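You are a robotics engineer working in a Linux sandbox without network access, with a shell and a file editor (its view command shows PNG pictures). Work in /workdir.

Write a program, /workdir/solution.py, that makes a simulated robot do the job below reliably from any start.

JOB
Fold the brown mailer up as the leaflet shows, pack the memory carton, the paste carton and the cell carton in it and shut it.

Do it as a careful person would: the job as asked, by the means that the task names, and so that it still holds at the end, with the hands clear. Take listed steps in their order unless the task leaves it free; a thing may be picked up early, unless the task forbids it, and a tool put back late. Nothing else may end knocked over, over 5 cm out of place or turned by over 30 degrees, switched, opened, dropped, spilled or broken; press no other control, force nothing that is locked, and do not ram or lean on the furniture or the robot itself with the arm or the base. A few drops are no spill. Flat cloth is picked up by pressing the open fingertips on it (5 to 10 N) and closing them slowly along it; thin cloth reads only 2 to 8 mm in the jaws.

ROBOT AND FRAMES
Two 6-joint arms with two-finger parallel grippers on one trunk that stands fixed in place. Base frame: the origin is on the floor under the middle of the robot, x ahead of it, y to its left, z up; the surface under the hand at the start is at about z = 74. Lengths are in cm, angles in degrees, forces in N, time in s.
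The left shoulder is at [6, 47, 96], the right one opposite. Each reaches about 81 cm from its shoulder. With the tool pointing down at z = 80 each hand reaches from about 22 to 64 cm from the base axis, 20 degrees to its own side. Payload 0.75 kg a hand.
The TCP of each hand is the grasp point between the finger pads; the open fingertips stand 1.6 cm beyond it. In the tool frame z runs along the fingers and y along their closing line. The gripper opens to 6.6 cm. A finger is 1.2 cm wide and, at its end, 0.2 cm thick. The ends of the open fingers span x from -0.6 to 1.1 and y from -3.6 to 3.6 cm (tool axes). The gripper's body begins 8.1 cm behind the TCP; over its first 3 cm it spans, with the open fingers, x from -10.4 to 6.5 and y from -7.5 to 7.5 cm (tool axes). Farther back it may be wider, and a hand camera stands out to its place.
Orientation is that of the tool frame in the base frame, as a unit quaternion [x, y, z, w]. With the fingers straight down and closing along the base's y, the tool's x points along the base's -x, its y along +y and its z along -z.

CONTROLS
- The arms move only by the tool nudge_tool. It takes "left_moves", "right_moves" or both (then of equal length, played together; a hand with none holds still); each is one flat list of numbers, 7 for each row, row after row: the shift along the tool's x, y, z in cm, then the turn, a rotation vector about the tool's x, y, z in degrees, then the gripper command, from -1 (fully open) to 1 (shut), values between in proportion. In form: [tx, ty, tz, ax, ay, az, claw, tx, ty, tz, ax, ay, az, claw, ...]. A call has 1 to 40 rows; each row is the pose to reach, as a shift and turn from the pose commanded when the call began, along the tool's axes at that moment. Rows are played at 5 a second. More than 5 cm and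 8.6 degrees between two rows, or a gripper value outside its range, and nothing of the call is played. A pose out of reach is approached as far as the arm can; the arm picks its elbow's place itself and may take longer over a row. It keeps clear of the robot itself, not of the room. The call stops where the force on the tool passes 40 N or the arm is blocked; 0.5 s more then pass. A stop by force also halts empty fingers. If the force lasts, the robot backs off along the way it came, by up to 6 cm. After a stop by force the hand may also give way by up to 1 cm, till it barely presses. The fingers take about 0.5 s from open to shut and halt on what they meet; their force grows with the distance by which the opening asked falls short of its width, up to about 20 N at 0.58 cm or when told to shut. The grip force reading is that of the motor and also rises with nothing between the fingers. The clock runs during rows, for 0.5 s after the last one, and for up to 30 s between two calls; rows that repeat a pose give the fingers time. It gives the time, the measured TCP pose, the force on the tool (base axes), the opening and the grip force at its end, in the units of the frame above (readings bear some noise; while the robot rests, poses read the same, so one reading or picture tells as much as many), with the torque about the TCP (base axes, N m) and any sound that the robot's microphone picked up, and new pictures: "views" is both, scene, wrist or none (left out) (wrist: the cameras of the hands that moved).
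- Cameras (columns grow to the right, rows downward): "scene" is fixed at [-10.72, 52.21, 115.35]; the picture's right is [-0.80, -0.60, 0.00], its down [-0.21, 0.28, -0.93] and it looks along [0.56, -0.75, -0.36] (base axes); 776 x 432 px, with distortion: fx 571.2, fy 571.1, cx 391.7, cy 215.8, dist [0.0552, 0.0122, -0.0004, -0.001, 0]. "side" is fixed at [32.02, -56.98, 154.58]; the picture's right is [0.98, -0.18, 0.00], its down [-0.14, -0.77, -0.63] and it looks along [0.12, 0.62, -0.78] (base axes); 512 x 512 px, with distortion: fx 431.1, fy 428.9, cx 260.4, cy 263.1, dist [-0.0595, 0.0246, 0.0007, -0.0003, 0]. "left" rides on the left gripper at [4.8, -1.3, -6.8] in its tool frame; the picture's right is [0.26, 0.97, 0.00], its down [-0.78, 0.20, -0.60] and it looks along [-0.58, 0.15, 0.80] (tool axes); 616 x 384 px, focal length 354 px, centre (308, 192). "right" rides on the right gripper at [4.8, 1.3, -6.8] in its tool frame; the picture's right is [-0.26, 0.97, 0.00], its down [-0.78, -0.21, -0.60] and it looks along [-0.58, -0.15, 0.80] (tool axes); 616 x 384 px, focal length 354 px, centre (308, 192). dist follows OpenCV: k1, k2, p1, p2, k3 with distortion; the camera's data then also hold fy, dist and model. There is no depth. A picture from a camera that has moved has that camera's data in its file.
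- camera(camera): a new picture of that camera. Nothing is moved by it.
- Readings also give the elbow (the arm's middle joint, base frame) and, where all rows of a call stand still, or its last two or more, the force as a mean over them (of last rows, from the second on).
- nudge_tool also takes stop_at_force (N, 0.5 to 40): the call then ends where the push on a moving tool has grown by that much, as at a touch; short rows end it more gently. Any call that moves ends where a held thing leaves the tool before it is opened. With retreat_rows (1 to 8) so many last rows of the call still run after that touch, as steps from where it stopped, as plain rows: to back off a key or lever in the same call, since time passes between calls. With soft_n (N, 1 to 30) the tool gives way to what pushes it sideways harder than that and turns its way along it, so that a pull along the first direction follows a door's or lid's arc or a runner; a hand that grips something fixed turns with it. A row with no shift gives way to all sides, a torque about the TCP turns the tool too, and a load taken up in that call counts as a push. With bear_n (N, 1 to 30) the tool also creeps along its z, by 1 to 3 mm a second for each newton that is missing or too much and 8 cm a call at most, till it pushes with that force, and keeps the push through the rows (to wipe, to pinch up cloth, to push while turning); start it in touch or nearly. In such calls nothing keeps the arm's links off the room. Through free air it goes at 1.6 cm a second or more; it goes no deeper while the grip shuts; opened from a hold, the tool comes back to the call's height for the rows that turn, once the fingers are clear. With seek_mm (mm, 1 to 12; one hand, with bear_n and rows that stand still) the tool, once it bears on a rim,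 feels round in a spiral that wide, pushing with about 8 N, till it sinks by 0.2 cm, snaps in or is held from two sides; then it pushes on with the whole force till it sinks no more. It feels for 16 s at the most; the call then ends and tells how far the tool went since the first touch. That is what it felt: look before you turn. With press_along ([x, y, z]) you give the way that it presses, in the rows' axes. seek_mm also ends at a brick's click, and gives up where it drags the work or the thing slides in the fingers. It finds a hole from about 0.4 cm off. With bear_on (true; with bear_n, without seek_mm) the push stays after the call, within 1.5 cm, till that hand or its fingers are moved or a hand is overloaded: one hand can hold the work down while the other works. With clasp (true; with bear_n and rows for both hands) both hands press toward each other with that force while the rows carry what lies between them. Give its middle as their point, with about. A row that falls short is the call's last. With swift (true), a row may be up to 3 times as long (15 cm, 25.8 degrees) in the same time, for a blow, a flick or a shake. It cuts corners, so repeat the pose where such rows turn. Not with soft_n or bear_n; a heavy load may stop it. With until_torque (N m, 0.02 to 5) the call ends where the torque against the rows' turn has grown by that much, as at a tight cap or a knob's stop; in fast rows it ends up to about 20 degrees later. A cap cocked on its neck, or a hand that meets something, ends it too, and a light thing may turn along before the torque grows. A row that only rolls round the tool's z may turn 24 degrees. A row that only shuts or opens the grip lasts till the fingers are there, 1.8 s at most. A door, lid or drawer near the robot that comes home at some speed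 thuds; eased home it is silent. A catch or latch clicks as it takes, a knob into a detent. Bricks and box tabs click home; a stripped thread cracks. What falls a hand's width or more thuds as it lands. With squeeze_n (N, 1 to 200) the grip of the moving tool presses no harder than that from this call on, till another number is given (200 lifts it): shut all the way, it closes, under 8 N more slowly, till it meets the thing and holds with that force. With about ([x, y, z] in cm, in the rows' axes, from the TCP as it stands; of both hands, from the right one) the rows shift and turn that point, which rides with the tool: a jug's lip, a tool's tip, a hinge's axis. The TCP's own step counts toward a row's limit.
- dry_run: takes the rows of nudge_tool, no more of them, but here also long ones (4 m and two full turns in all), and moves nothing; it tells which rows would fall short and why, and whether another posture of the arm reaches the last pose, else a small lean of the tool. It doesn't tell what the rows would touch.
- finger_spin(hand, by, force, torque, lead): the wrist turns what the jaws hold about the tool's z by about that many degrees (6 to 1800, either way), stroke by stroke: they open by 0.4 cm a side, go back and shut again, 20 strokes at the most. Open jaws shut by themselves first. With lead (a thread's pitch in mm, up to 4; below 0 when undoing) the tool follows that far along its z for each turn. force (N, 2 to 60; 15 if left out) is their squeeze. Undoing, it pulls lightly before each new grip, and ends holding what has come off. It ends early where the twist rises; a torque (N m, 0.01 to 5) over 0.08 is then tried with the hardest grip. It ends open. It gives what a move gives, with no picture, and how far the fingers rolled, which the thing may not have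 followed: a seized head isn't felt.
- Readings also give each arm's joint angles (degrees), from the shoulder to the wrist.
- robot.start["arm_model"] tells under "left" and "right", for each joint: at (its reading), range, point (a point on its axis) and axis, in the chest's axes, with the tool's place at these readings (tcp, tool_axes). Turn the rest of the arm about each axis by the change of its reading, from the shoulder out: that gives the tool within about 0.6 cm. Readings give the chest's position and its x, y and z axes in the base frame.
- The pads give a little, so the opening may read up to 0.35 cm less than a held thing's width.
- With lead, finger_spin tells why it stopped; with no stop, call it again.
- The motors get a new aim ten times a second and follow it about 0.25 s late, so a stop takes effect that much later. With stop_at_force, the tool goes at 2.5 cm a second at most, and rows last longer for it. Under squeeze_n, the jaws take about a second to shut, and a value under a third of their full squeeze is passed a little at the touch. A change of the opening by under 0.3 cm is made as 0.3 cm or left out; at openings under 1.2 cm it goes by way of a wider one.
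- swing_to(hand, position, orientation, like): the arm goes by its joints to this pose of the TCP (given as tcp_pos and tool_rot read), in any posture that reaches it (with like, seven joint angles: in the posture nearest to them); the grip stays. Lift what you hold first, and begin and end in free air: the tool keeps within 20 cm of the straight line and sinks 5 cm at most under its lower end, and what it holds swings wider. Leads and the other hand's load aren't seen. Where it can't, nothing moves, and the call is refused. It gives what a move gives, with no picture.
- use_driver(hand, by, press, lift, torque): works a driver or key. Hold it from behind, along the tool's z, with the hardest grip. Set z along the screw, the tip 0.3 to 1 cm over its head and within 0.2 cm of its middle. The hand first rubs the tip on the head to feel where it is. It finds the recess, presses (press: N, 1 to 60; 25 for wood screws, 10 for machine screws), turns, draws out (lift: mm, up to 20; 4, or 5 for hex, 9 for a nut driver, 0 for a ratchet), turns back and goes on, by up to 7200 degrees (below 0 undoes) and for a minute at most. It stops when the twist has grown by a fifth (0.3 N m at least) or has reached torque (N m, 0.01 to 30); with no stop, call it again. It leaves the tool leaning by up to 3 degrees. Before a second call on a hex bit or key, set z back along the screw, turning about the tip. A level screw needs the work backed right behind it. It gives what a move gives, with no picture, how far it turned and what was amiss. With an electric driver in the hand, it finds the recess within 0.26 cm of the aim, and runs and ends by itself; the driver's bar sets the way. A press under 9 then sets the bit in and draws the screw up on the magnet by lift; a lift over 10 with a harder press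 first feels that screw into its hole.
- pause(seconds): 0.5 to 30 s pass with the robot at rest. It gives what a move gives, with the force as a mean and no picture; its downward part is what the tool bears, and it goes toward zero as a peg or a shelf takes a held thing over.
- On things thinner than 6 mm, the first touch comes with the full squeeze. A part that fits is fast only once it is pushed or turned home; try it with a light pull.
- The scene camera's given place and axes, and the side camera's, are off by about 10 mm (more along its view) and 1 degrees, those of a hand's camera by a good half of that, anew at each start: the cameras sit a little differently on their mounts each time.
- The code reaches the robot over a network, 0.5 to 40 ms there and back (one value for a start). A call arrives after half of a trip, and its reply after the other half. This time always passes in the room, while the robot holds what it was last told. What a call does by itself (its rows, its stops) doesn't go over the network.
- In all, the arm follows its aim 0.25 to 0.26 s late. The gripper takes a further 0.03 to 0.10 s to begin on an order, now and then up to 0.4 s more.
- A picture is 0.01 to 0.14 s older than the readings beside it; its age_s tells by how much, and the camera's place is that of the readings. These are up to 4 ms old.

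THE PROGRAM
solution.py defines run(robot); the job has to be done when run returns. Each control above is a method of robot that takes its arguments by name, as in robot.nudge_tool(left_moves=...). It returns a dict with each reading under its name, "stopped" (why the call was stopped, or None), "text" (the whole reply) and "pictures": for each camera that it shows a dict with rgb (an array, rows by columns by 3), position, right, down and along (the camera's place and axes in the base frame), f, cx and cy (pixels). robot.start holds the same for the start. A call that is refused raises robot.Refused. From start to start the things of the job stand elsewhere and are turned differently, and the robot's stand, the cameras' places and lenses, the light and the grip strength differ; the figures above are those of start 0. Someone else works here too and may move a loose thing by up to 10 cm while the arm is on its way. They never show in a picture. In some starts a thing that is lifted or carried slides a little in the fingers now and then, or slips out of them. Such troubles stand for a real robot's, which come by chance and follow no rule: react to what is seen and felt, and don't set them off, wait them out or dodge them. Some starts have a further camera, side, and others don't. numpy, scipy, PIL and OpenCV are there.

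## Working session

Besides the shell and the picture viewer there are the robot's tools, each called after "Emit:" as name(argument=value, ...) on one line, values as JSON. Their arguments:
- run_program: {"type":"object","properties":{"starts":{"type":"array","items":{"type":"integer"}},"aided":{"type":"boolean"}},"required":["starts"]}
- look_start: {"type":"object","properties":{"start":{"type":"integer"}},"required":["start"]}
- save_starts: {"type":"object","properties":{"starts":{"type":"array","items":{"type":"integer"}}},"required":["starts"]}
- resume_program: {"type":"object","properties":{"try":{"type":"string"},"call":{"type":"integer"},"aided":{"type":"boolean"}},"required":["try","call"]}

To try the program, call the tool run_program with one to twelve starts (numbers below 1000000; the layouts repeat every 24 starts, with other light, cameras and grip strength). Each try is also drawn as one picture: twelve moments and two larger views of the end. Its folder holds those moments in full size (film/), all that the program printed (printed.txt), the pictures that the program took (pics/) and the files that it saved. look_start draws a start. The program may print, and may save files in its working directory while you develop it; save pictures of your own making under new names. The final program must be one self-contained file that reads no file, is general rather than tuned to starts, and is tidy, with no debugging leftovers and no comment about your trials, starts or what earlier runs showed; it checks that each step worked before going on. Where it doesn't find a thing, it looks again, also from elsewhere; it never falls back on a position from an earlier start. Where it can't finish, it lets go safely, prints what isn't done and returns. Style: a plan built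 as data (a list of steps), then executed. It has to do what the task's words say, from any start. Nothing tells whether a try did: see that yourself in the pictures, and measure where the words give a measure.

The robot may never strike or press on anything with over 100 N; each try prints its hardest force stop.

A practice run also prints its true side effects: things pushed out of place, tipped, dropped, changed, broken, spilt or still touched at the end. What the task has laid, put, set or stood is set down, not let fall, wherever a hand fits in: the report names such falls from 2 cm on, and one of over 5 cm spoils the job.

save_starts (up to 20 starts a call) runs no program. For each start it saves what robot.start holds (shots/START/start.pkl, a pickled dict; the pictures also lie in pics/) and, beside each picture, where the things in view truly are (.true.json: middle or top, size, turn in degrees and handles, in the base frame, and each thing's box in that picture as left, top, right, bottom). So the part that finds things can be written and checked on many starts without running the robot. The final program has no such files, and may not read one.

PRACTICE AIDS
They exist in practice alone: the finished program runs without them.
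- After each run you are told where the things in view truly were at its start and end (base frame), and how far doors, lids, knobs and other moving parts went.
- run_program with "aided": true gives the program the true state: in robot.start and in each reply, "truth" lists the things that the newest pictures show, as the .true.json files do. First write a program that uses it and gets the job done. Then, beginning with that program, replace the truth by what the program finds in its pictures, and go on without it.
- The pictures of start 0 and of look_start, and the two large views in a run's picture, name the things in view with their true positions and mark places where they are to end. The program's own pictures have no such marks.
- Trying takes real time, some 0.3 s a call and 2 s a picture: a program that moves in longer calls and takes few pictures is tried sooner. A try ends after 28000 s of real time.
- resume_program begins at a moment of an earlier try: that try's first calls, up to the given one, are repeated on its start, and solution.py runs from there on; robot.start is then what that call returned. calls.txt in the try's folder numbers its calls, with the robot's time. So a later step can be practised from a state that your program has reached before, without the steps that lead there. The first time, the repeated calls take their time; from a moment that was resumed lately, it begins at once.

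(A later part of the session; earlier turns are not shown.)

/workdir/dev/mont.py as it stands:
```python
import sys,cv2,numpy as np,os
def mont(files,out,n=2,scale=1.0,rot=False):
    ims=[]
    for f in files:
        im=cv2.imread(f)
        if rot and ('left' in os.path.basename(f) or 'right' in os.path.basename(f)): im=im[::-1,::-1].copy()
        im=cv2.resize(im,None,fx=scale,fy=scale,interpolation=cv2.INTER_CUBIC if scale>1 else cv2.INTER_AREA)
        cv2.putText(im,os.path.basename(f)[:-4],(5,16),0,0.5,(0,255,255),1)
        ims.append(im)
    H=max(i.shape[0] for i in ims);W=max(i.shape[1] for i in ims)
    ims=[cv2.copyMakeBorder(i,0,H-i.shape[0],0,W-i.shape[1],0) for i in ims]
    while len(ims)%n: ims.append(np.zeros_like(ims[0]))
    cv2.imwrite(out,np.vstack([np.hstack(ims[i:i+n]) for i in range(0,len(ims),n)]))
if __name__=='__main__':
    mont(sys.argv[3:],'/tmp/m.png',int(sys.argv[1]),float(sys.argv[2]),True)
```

View /tmp/m.png

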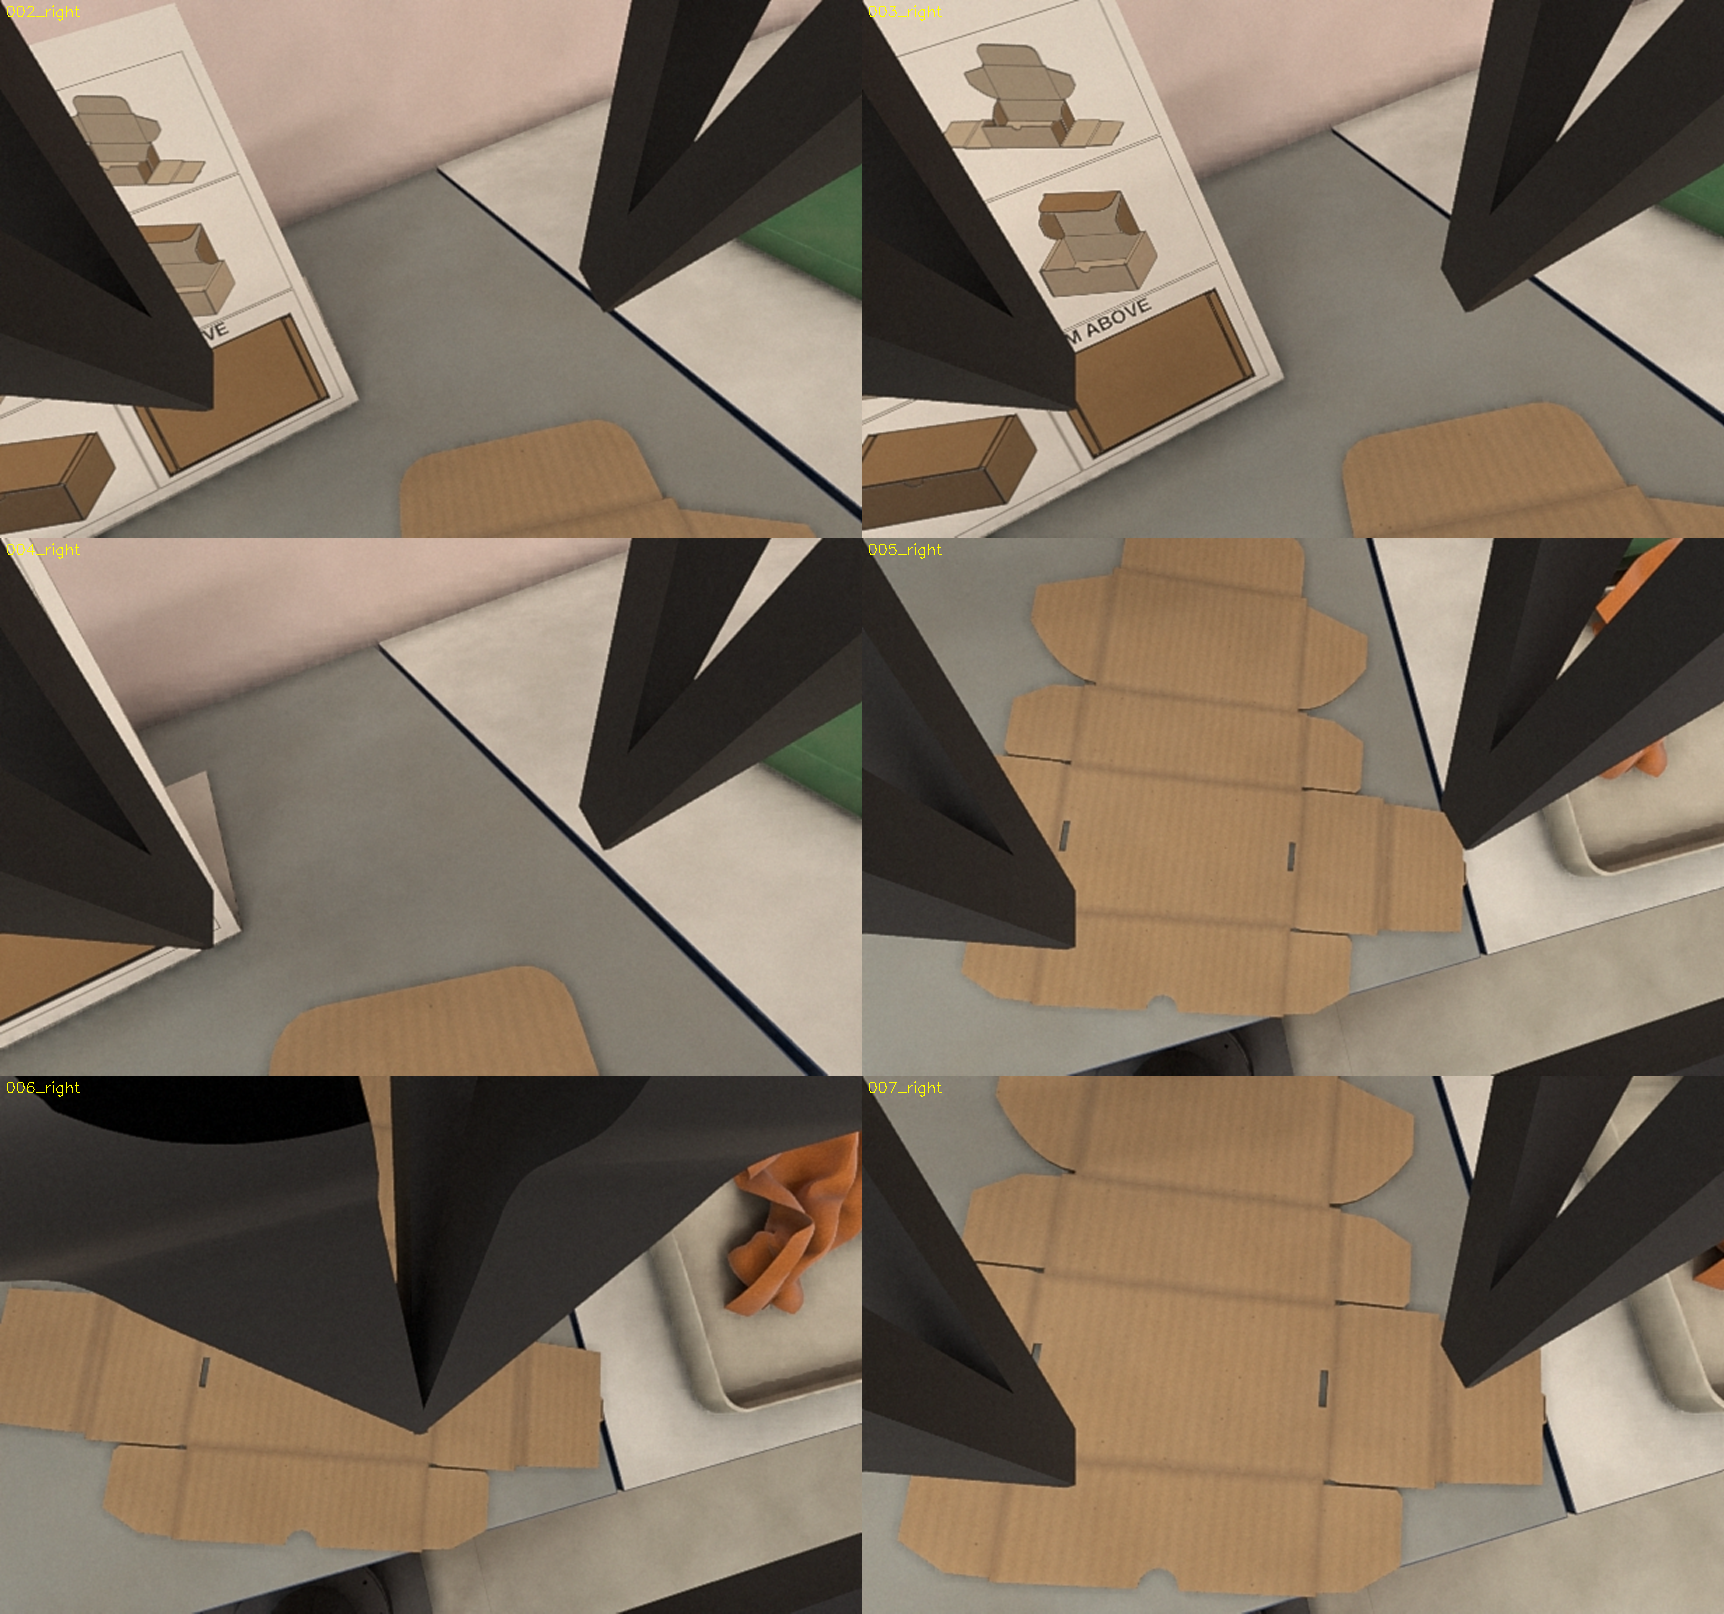

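```bash
cd /workdir; ls runs/004_start6/pics; P=runs/004_start6/pics; python3 dev/mont.py 2 1.0 $P/001_right.png $P/003_right.png $P/004_right.png $P/005_right.png
cat > dev/kin.py <<'E'
import numpy as np,pickle
from scipy.spatial.transform import Rotation as Rot
def zero_model(m):
    at=np.radians(m['at']);P=np.array(m['point'],float);Ax=np.array(m['axis'],float);tcp=np.array(m['tcp'],float);T=np.array(m['tool_axes'],float)
    for i in range(6,-1,-1):
        if not Ax[i].any(): continue
        R=Rot.from_rotvec(-at[i]*Ax[i]/np.linalg.norm(Ax[i])).as_matrix()
        for j in range(i+1,7):
            P[j]=P[i]+R@(P[j]-P[i]);Ax[j]=R@Ax[j]
        tcp=P[i]+R@(tcp-P[i]);T=(R@T.T).T
    return P,Ax,tcp,T
if __name__=='__main__':
    np.set_printoptions(precision=3,suppress=True)
    for s in (0,5):
        d=pickle.load(open(f'/workdir/shots/{s}/start.pkl','rb'))
        for h in('left','right'):
            P,Ax,t,T=zero_model(d['arm_model'][h]);print(h,np.hstack([P,Ax]),t,T,sep='\n')
E
python3 dev/kin.py
```

```text
000_left.json
000_left.png
000_right.json
000_right.png
000_scene.json
000_scene.png
000_side.json
000_side.png
002_right.json
002_right.png
003_right.json
003_right.png
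004_right.json
004_right.png
005_right.json
005_right.png
007_right.json
007_right.png
008_right.json
008_right.png
left
[[ 6.    47.    -4.81   0.     0.    -1.   ]
 [ 6.    47.    -0.    -0.     1.     0.   ]
 [ 6.    47.    -0.     0.     0.     0.   ]
 [11.954 47.001 29.997 -0.     1.    -0.   ]
 [11.957 47.001 50.003 -0.     0.    -1.   ]
 [11.954 46.993 60.     0.     1.     0.   ]
 [11.955 46.995 70.472 -0.     0.    -1.   ]]
[11.944 47.    79.973]
[[ 1.    -0.001  0.001]
 [ 0.001  1.     0.   ]
 [-0.001 -0.     1.   ]]
right
[[  6.    -47.     -4.8     0.      0.      1.   ]
 [  6.    -47.      0.     -0.      1.      0.   ]
 [  6.    -47.      0.      0.      0.      0.   ]
 [ 11.954 -47.004  29.999  -0.      1.      0.   ]
 [ 11.954 -46.998  49.995  -0.     -0.      1.   ]
 [ 11.954 -47.003  59.999  -0.      1.     -0.   ]
 [ 11.955 -47.002  70.47   -0.      0.      1.   ]]
[ 11.945 -47.003  79.971]
[[ 1.     0.001  0.001]
 [-0.001  1.     0.   ]
 [-0.001  0.     1.   ]]
left
[[ 6.    47.    -4.8    0.     0.    -1.   ]
 [ 6.    47.     0.    -0.     1.     0.   ]
 [ 6.    47.     0.     0.     0.     0.   ]
 [11.96  46.998 29.997 -0.     1.    -0.   ]
 [11.964 46.999 49.989 -0.     0.    -1.   ]
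 [11.965 47.    60.    -0.     1.     0.   ]
 [11.97  46.999 70.471 -0.     0.    -1.   ]]
[11.966 47.001 79.972]
[[ 1.    -0.001  0.001]
 [ 0.001  1.     0.   ]
 [-0.001 -0.     1.   ]]
right
[[  6.    -47.     -4.81    0.      0.      1.   ]
 [  6.    -47.      0.     -0.      1.      0.   ]
 [  6.    -47.      0.      0.      0.      0.   ]
 [ 11.958 -46.998  30.003  -0.      1.      0.   ]
 [ 11.962 -47.002  49.999  -0.     -0.      1.   ]
 [ 11.959 -47.     60.001  -0.      1.      0.   ]
 [ 11.964 -47.     70.482   0.     -0.      1.   ]]
[ 11.957 -46.994  79.973]
[[ 1.     0.001  0.001]
 [-0.001  1.    -0.   ]
 [-0.001  0.     1.   ]][ WARN:0@0.020] global loadsave.cpp:275 findDecoder imread_('runs/004_start6/pics/001_right.png'): can't open/read file: check file path/integrity
Traceback (most recent call last):
  File "/workdir/dev/mont.py", line 15, in <module>
    mont(sys.argv[3:],'/tmp/m.png',int(sys.argv[1]),float(sys.argv[2]),True)
    ~~~~^^^^^^^^^^^^^^^^^^^^^^^^^^^^^^^^^^^^^^^^^^^^^^^^^^^^^^^^^^^^^^^^^^^^
  File "/workdir/dev/mont.py", line 6, in mont
    if rot and ('left' in os.path.basename(f) or 'right' in os.path.basename(f)): im=im[::-1,::-1].copy()
                                                                                     ~~^^^^^^^^^^^
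TypeError: 'NoneType' object is not subscriptable
```

View /tmp/m.png

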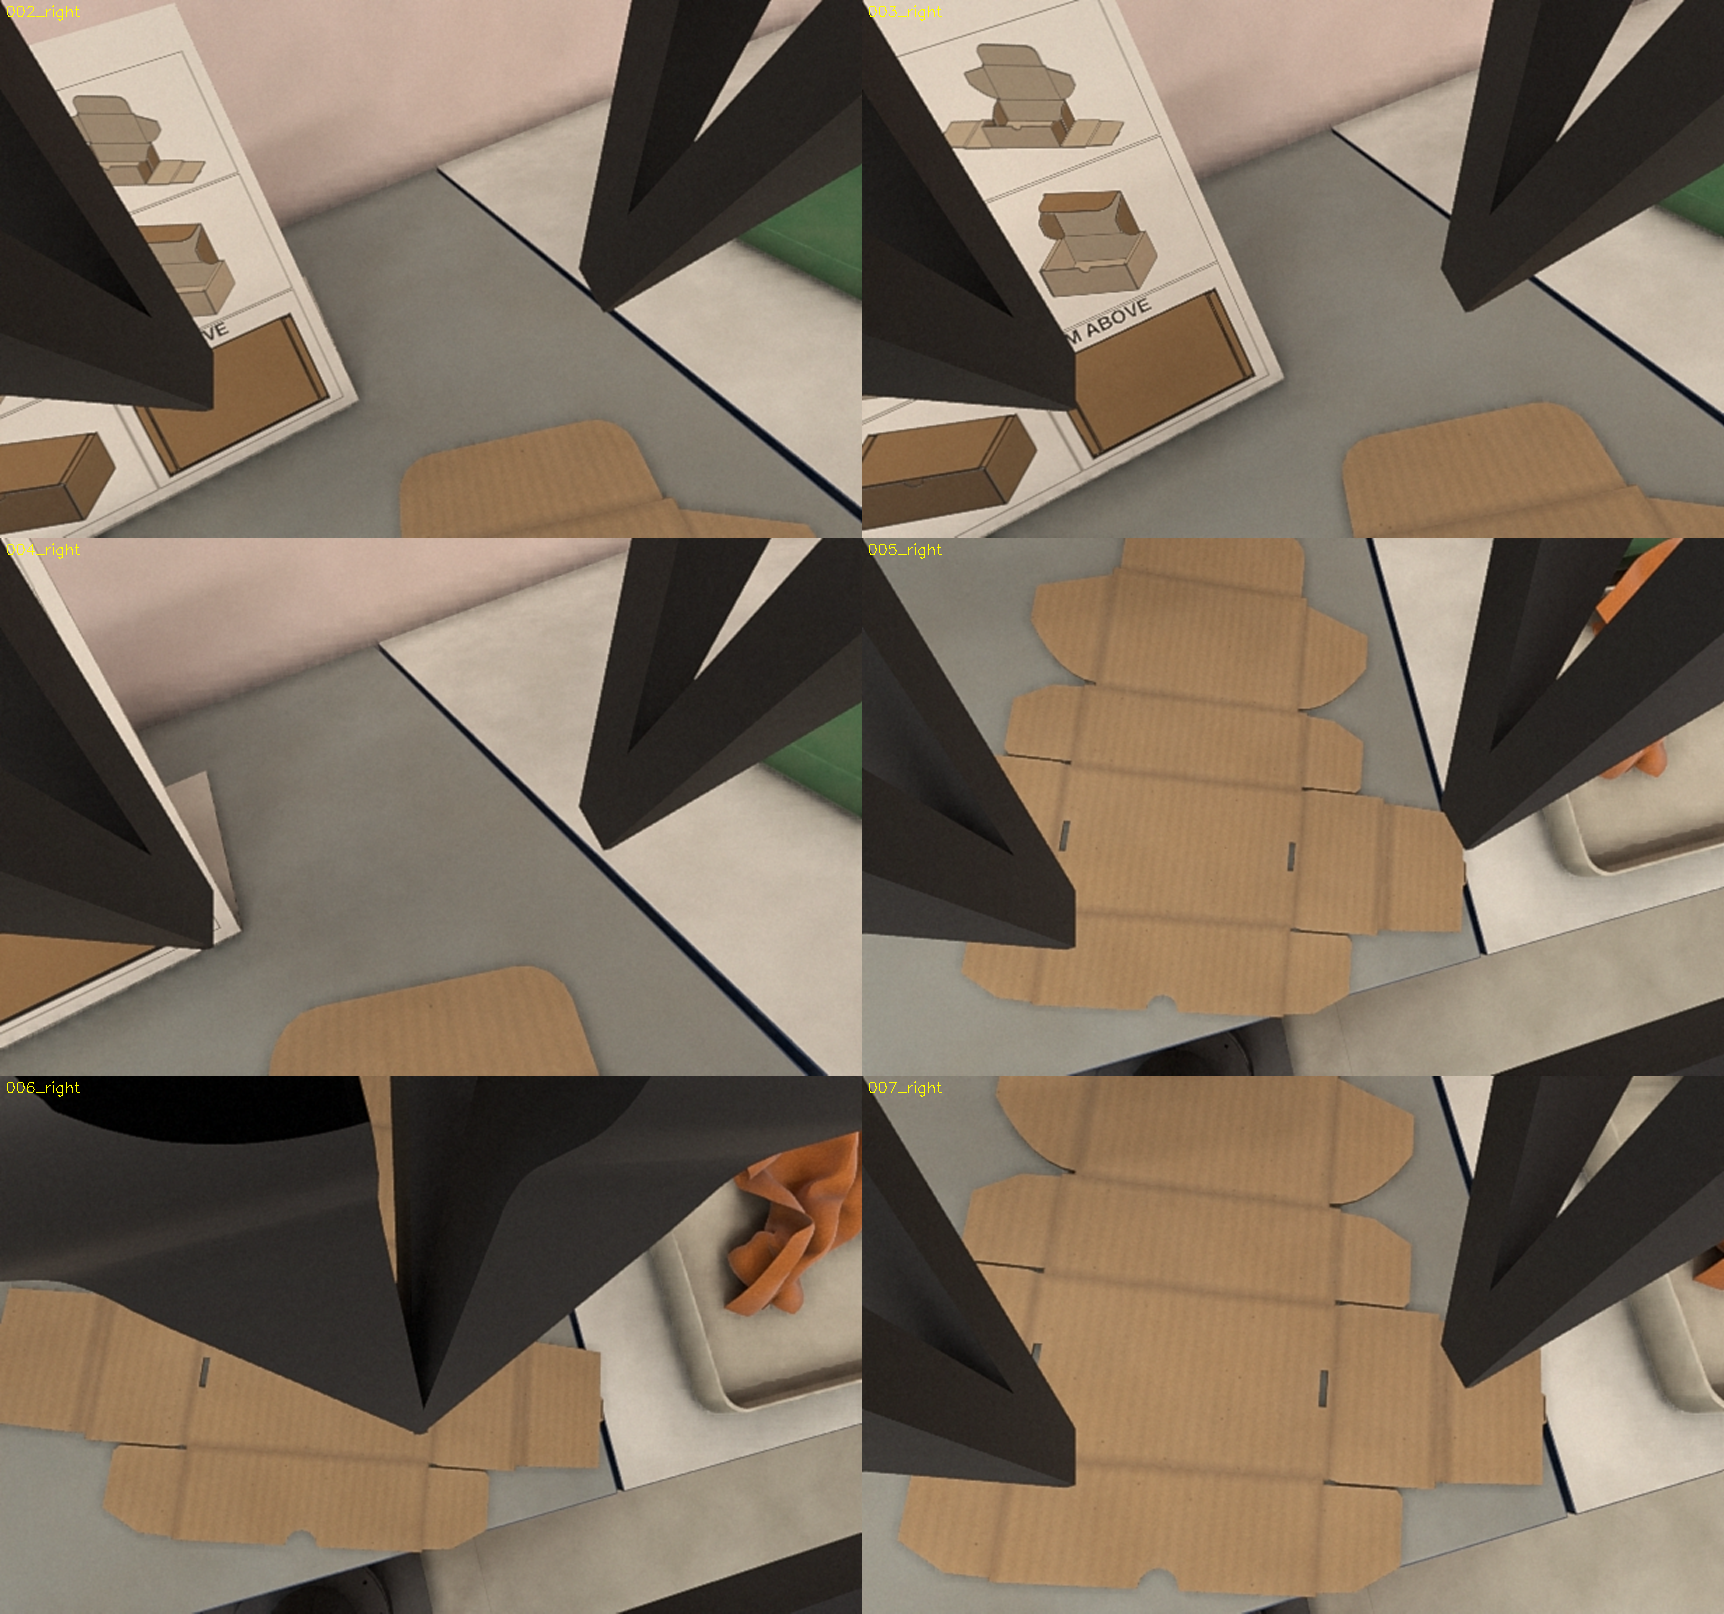

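```bash
cd /workdir; sed -i 's/^    ims=\[\]/    ims=[]\n    if os.path.exists(out): os.remove(out)\n    files=[f for f in files if os.path.exists(f)]/' dev/mont.py; P=runs/004_start6/pics; python3 dev/mont.py 2 1.0 $P/002_right.png $P/003_right.png $P/005_right.png $P/007_right.png; ls -la /tmp/m.png
```

```text
-rw-r--r-- 1 agent agent 1297718 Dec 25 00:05 /tmp/m.png
```

View /tmp/m.png

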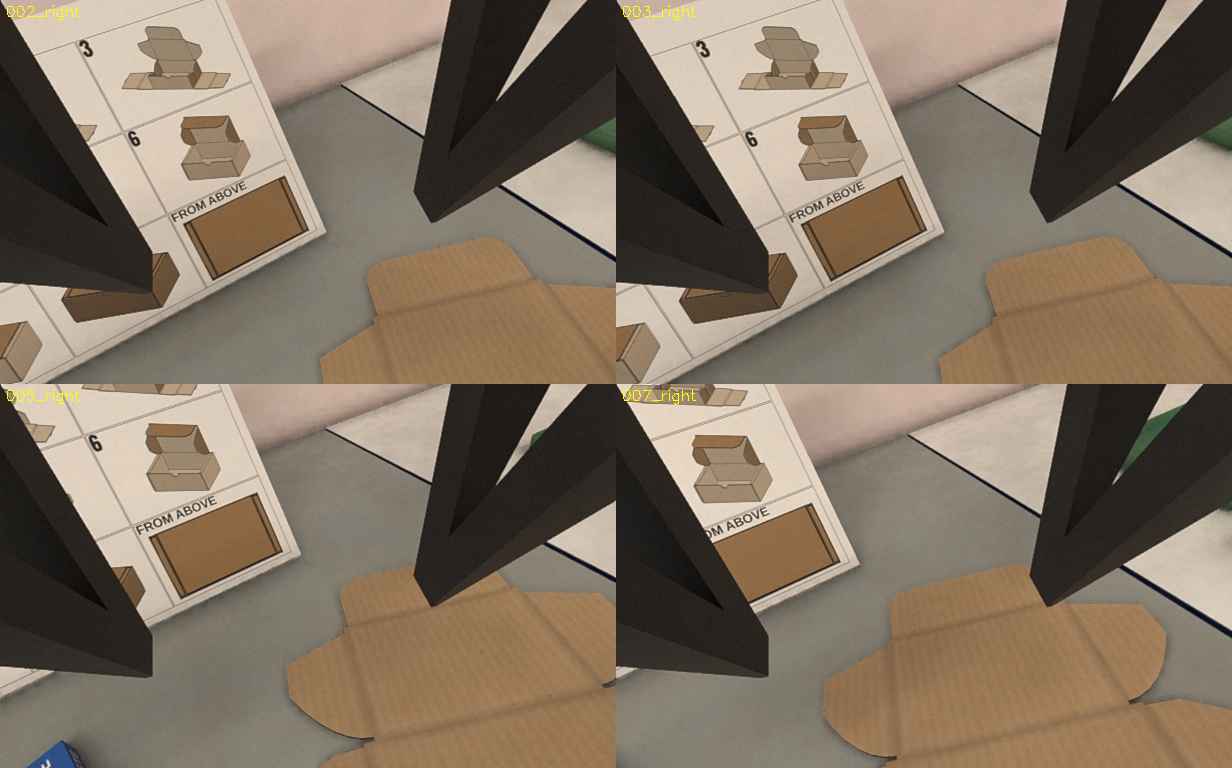

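```bash
cd /workdir; cat > /tmp/g.py <<'E'
import json,glob,numpy as np,collections
np.set_printoptions(precision=2,suppress=True)
acc=collections.defaultdict(list)
for s in range(24):
    T={}
    for f in glob.glob(f'shots/{s}/pics/*.true.json'):
        for t in json.load(open(f))['things']: T[t['name']]=t
    m=T['brown mailer'];c=np.array(m['centre']);th=np.radians(m['yaw']+90)
    # refine angle
    if 'brown mailer left inner wall' in T and 'brown mailer right inner wall' in T:
        d=np.array(T['brown mailer left inner wall']['centre'])-T['brown mailer right inner wall']['centre'];th=np.arctan2(d[1],d[0])-np.pi/2
    R=np.array([[np.cos(th),np.sin(th),0],[-np.sin(th),np.cos(th),0],[0,0,1]])
    for n,t in T.items():
        if 'mailer' not in n: continue
        for k in('centre','pivot','top'):
            if k in t: acc[n,k].append(R@(np.array(t[k])-c))
        if 'handles' in t: acc[n,'handle'].append(R@(np.array(t['handles'][0])-c))
for k in sorted(acc): print(k,len(acc[k]),np.mean(acc[k],0))
E
python3 /tmp/g.py
cat > /tmp/r.py <<'E'
import cv2,json,numpy as np
im=cv2.imread('/workdir/runs/003_start6/pics/005_right.png')
c=json.load(open('/workdir/runs/003_start6/pics/005_right.json'))
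print(c)
cv2.imwrite('/tmp/m.png',cv2.resize(im,None,fx=2,fy=2,interpolation=cv2.INTER_CUBIC))
E
python3 /tmp/r.py
```

```text
('brown mailer', 'centre') 24 [0. 0. 0.]
('brown mailer back wall', 'centre') 24 [ 8.31 -0.    0.  ]
('brown mailer back wall', 'pivot') 24 [ 5.15 -0.02  0.  ]
('brown mailer front wall', 'centre') 23 [-8.26 -0.01  0.  ]
('brown mailer front wall', 'pivot') 23 [-5.15 -0.    0.  ]
('brown mailer inside', 'top') 24 [ 0.4  -0.02  0.2 ]
('brown mailer left back ear', 'centre') 21 [ 8.16 10.74  0.  ]
('brown mailer left back ear', 'handle') 21 [ 7.78 12.43  0.  ]
('brown mailer left back ear', 'pivot') 21 [8.37 8.48 0.  ]
('brown mailer left front ear', 'centre') 14 [-8.14 10.76  0.  ]
('brown mailer left front ear', 'handle') 14 [-7.78 12.43  0.  ]
('brown mailer left front ear', 'pivot') 14 [-8.36  8.5   0.  ]
('brown mailer left inner wall', 'centre') 11 [ 0.01 18.87  0.  ]
('brown mailer left inner wall', 'handle') 11 [ 0.02 21.22  0.  ]
('brown mailer left inner wall', 'pivot') 11 [ 0.03 15.82  0.  ]
('brown mailer left lid wing', 'centre') 5 [16.41 10.01  0.  ]
('brown mailer left lid wing', 'handle') 5 [17.4  12.31  0.  ]
('brown mailer left lid wing', 'pivot') 5 [16.27  7.72  0.  ]
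('brown mailer left outer wall', 'centre') 18 [-0.01 12.    0.  ]
('brown mailer left outer wall', 'pivot') 18 [-0.01  8.82  0.  ]
('brown mailer left wall top', 'centre') 10 [ 0.   15.48  0.  ]
('brown mailer left wall top', 'pivot') 10 [ 0.   15.13  0.  ]
('brown mailer lid', 'centre') 13 [16.46 -0.03  0.  ]
('brown mailer lid', 'pivot') 13 [11.45 -0.03  0.  ]
('brown mailer right back ear', 'centre') 22 [  8.14 -10.76   0.  ]
('brown mailer right back ear', 'handle') 22 [  7.77 -12.46   0.  ]
('brown mailer right back ear', 'pivot') 22 [ 8.37 -8.5   0.  ]
('brown mailer right front ear', 'centre') 22 [ -8.17 -10.75   0.  ]
('brown mailer right front ear', 'handle') 22 [ -7.79 -12.43   0.  ]
('brown mailer right front ear', 'pivot') 22 [-8.39 -8.49  0.  ]
('brown mailer right inner wall', 'centre') 17 [ -0.02 -18.89   0.  ]
('brown mailer right inner wall', 'handle') 17 [ -0.02 -21.24   0.  ]
('brown mailer right inner wall', 'pivot') 17 [ -0.02 -15.83   0.  ]
('brown mailer right lid wing', 'centre') 11 [ 16.43 -10.02   0.  ]
('brown mailer right lid wing', 'handle') 11 [ 17.41 -12.3    0.  ]
('brown mailer right lid wing', 'pivot') 11 [16.27 -7.71  0.  ]
('brown mailer right outer wall', 'centre') 24 [ -0.01 -12.01   0.  ]
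('brown mailer right outer wall', 'pivot') 24 [ 0.   -8.84  0.  ]
('brown mailer right wall top', 'centre') 22 [ -0.  -15.5   0. ]
('brown mailer right wall top', 'pivot') 22 [ -0.01 -15.13   0.  ]
('brown mailer tuck flap', 'centre') 7 [24.2  -0.03  0.  ]
('brown mailer tuck flap', 'handle') 7 [26.21 -0.04  0.  ]
('brown mailer tuck flap', 'pivot') 7 [21.39 -0.05  0.  ]
{'position': [34.03, -14.61, 112.21], 'right': [0.2319, 0.9634, -0.1345], 'down': [0.9618, -0.2065, 0.1796], 'along': [0.1452, -0.171, -0.9745], 'f': 354.4, 'cx': 308.0, 'cy': 192.0, 'age_s': 0.043}
```

```bash
cd /workdir; cat > /tmp/r.py <<'E'
import cv2,json,numpy as np
from scipy.spatial.transform import Rotation as Rot
from scipy.optimize import minimize
from scipy.ndimage import map_coordinates,gaussian_filter
def load(f):
    im=cv2.imread(f+'.png');c=json.load(open(f+'.json'));return im,c
th=np.radians(-18);M=np.array([[np.cos(th),-np.sin(th),0],[np.sin(th),np.cos(th),0],[0,0,1]]);c0=np.array([37.9,-13.3,74.3])
def proj(c,P,x):
    R=Rot.from_rotvec(x[:3]/50).as_matrix()@np.array([c['right'],c['down'],c['along']]).T
    q=((P@M.T+c0)-np.array(c['position'])-x[3:])@R
    return q[:,:2]/q[:,2:]*c['f']+[c['cx'],c['cy']]
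def seg(a,b,n=30): return np.linspace(list(a)+[0],list(b)+[0],n)
L=np.vstack([seg((x,-7),(x,7)) for x in(-5.15,5.15,11.45,21.4)]+[seg((-4,s*8.83),(4,s*8.83)) for s in(1,-1)]+[seg((-4,s*15.47),(4,s*15.47)) for s in(-1,)]+[seg((13,s*7.71),(20,s*7.71)) for s in(1,-1)]+[seg((6,s*8.5),(11,s*8.5)) for s in(1,-1)]+[seg((-6,s*8.5),(-11,s*8.5)) for s in(1,-1)])
outs=[]
for f in('runs/003_start6/pics/005_right','runs/003_start6/pics/007_right'):
    im,c=load(f);g=im[:,:,2].astype(float)
    best=None
    for sg in(3,1.5):
        dog=np.clip(gaussian_filter(g,sg)-gaussian_filter(g,sg*3),-6,3)*(cv2.erode((im[:,:,2].astype(int)-im[:,:,0]>40).astype(np.uint8),np.ones((7,7)))>0)
        cost=lambda x:map_coordinates(dog,proj(c,L,x)[:,::-1].T,order=1).mean()
        starts=[best.x] if best else [np.r_[np.random.randn(3)*1.5,0,0,0] for _ in range(60)]
        best=min((minimize(cost,s,method='Powell') for s in starts),key=lambda r:r.fun)
    print(best.x,best.fun)
    S=24;X,Y=np.meshgrid(np.arange(30*S,-14*S,-1)/S,np.arange(4*S,-24*S,-1)/S,indexing='ij')
    uv=proj(c,np.c_[X.ravel(),Y.ravel(),0*X.ravel()],best.x).reshape(X.shape+(2,)).astype(np.float32)
    o=cv2.remap(im,uv[...,0],uv[...,1],cv2.INTER_CUBIC)
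    for x in range(-14,30):
        for y in range(-24,4):
            cv2.circle(o,((4-y)*S,(30-x)*S),2 if x%5==0 and y%5==0 else 1,(255,0,0) if x%5==0 and y%5==0 else (0,0,255),-1)
        if x%5==0: cv2.putText(o,str(x),(0,(30-x)*S),0,0.5,(255,255,255))
    for y in range(-20,4,5): cv2.putText(o,str(y),((4-y)*S,15),0,0.5,(255,255,255))
    outs.append(o)
cv2.imwrite('/tmp/m.png',np.hstack(outs))
E
rm /tmp/m.png; python3 /tmp/r.py
```

```text
[-0.76174209  1.29300617  0.13632843  0.51166321 -0.38193581 -0.43000061] -4.284421360403024
[-2.36618999  1.95645314  0.12162882  0.74103141  0.70782817 -0.29664765] -3.6611168223829003
```

View /tmp/m.png

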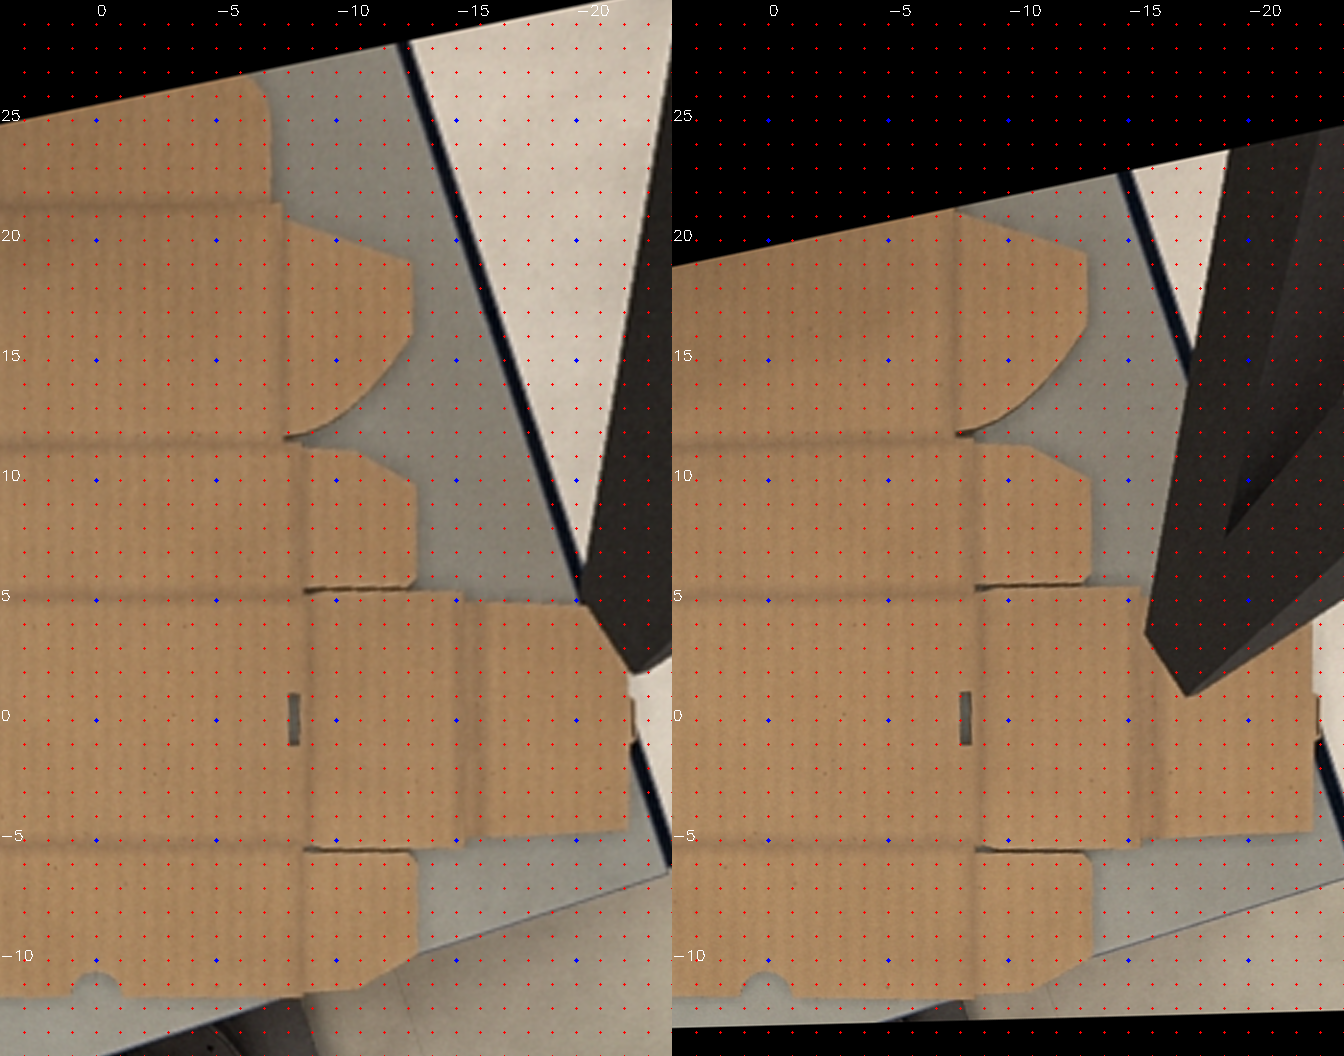

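```bash
cd /workdir
cat > dev/lib1.py <<'E'
import numpy as np, cv2, pickle, time
from scipy.spatial.transform import Rotation as Rot
np.set_printoptions(precision=2,suppress=True,linewidth=200)
A=lambda *v: np.array(v,float)
def U(v):
    v=np.asarray(v,float); return v/np.linalg.norm(v)
def frame(z,y):
    z=U(z); y=np.asarray(y,float); y=U(y-z*(y@z)); return np.column_stack([np.cross(y,z),y,z])
def Rz(a): c,s=np.cos(a),np.sin(a); return np.array([[c,-s,0],[s,c,0],[0,0,1]])
def Ry(a): c,s=np.cos(a),np.sin(a); return np.array([[c,0,s],[0,1,0],[-s,0,c]])
def Rx(a): c,s=np.cos(a),np.sin(a); return np.array([[1,0,0],[0,c,-s],[0,s,c]])
SG={'left':-1,'right':1}
SH={'left':A(6,47,96),'right':A(6,-47,96)}
def fk(h,q,full=False):
    g=SG[h];R0=Rz(g*q[0]);R1=R0@Ry(q[1]);e=SH[h]+R1@A(5.955,0,30);R2=R1@Ry(q[2]);w=e+R2@A(0,0,30)
    R3=R2@Rz(g*q[3]);R4=R3@Ry(q[4]);R=R4@Rz(g*q[5]);p=w+R[:,2]*19.97
    if full:
        ax=[g*R0[:,2],R0[:,1],R1[:,1],g*R2[:,2],R3[:,1],g*R4[:,2]];pt=[SH[h],SH[h],e,w,w,w]
        return p,R,np.array([np.r_[np.cross(a,p-o),a] for a,o in zip(ax,pt)]).T
    return p,R
def ik(h,p,R):
    g=SG[h];w=p-R[:,2]*19.97-SH[h];a=np.arctan2(w[1],w[0]);r=np.hypot(w[0],w[1]);d=np.hypot(r,w[2]);L=np.hypot(5.955,30);o=np.arctan2(5.955,30)
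    c=(d*d-L*L-900)/(60*L)
    if abs(c)>1: return None
    e=np.arccos(c);q1=np.arctan2(r,w[2])-np.arctan2(30*np.sin(e),L+30*np.cos(e))-o;q2=e+o
    W=(Rz(a)@Ry(q1+q2)).T@R
    return A(g*a,q1,q2,g*np.arctan2(W[1,2],W[0,2]),np.arccos(np.clip(W[2,2],-1,1)),g*np.arctan2(W[2,1],-W[2,0]))
LOG=[]
class Bot:
    def __init__(s,robot):
        s.r=robot; s.last=robot.start
        s.cmd={h:s.meas(h) for h in('left','right')}
        s.claw={h:-1.0 for h in('left','right')}
        s.n=0;s.T={}
        s.note()
    def note(s):
        for t in s.last.get('truth',[]): s.T[t['name'].replace('brown mailer ','')]=t
        LOG.append((dict(s.cmd),{k:v for k,v in s.last.items() if k!='pictures'},{k:{a:b for a,b in v.items()} for k,v in s.last.get('pictures',{}).items()}))
    def save(s): pickle.dump(LOG,open('log.pkl','wb'))
    def meas(s,h):
        return np.array(s.last[h+'_tcp_pos'],float),Rot.from_quat(s.last[h+'_tool_rot']).as_matrix()
    def M(s):
        m=s.T['brown mailer'];return A(m['centre'][0],m['centre'][1],74.0),Rz(np.radians(m['yaw']+90))
    def angles(s):
        m=s.T['brown mailer']
        sh=lambda n:''.join(w[0] for w in n.split()).upper()
        return f"M{m['centre']},{m['yaw']+90},t{m['tilt']} "+' '.join(f"{sh(n)}={t['now']:.0f}" for n,t in sorted(s.T.items()) if abs(t.get('now',0))>0.9)
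    def rows(s,h,poses):
        p0,R0=s.cmd[h]; out=[]
        for p,R,c in poses:
            out+=list(R0.T@(p-p0))+list(Rot.from_matrix(R0.T@R).as_rotvec(degrees=True))+[c]
        return [float(x) for x in out]
    def go(s,views=None,step=3.0,hold=0,opt={},quiet=False,**t):
        t={h:(v if isinstance(v,list) else [v]) for h,v in t.items()}
        P={h:[] for h in t};cur={h:s.cmd[h] for h in t}
        for k in range(max(len(v) for v in t.values())):
            n=1;tg={h:v[min(k,len(v)-1)] for h,v in t.items()}
            for h,(p,R,c) in tg.items():
                p0,R0=cur[h]
                n=max(n,int(np.ceil(np.linalg.norm(p-p0)/step)),int(np.ceil(np.degrees(Rot.from_matrix(R0.T@R).magnitude())/8)))
            for h,(p,R,c) in tg.items():
                p0,R0=cur[h]; w=Rot.from_matrix(R0.T@R).as_rotvec()
                P[h]+=[(p0+(p-p0)*i/n,R0@Rot.from_rotvec(w*i/n).as_matrix(),c) for i in range(1,n+1)]
                cur[h]=(p,R)
        for h in P:
            P[h]+=[P[h][-1]]*hold
            for p,R,c in P[h]:
                q=ik(h,p,R)
                if q is None or q[2]<np.radians(22) or q[4]>np.radians(124): print('!!REACH',h,p,q);break
        N=len(next(iter(P.values())))
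        for i in range(0,N,40):
            kw={h+'_moves':s.rows(h,P[h][i:i+40]) for h in P}
            if views and i+40>=N: kw['views']=views
            s.last=s.r.nudge_tool(**kw,**opt);s.n+=1
            for h in P:
                p,R,c=P[h][i:i+40][-1];s.cmd[h]=(p,R);s.claw[h]=c
            s.note()
            if s.last['stopped']: print('STOPPED',s.last['stopped'],s.last['text']);break
        if not quiet:
            for h in P:
                p,R=s.cmd[h];pm,Rm=s.meas(h)
                print(s.n,h[0],p,'err',pm-p,'F',s.last[h+'_wrist_force'],'w',s.last[h+'_grip_width'],s.angles() if s.T else '',[l for l in s.last['text'].split('\n') if 'sound' in l or 'hear' in l or 'click' in l])
        return s.last
    def cam(s,c):
        r=s.r.camera(camera=c);s.n+=1
        for t in r.get('truth',[]): s.T[t['name'].replace('brown mailer ','')]=t
        return r
def tipPose(tip,R,c,off=(0,0,1.6)): return (tip-R@A(*off),R,c)
E
cat dev/lib1.py > solution.py; cat >> solution.py <<'E'
def run(robot):
    b=Bot(robot)
    o,M=b.M()
    W=lambda *p:o+M@A(*p)
    RL=frame(M@A(0.1,-0.6,-1),M@A(1,0,0)); 
    RL=frame(A(0.2,-0.5,-1),A(1,0.3,0))
    print(np.degrees(ik('left',W(0,4,3),RL)))
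    RR=frame(M@A(0.7,0,-1),M@A(0,1,0))
    b.go(left=tipPose(W(2,5,15),RL,1),right=tipPose(W(-13,-3,15),RR,1))
    b.go(left=tipPose(W(2,5,2),RL,1),right=tipPose(W(-13,-3,2),RR,1),views='both')
    for z in (1,0.5,0,-0.5,-1,-1.5,-2):
        b.go(left=tipPose(W(2,5,z),RL,1),right=tipPose(W(-13,-3,max(z,-1)),RR,1))
    b.cam('side');b.cam('right')
    for x in (-12,-11.5,-11):
        b.go(right=tipPose(W(x,-3,-1),RR,1))
    b.cam('right')
    for z in (0,1,1.5,2,2.5):
        b.go(right=tipPose(W(-10.8,-3,z),RR,1))
    b.cam('side');b.cam('right')
    for x in (-9,-7,-5):
        b.go(right=tipPose(W(x,-3,3.5),RR,1))
    b.cam('side')
    b.go(right=tipPose(W(-12,-3,3.5),RR,1),views='both')
    b.last=robot.pause(seconds=5);b.note();print(b.angles())
    b.save()
E
```

```text
(no output)
```

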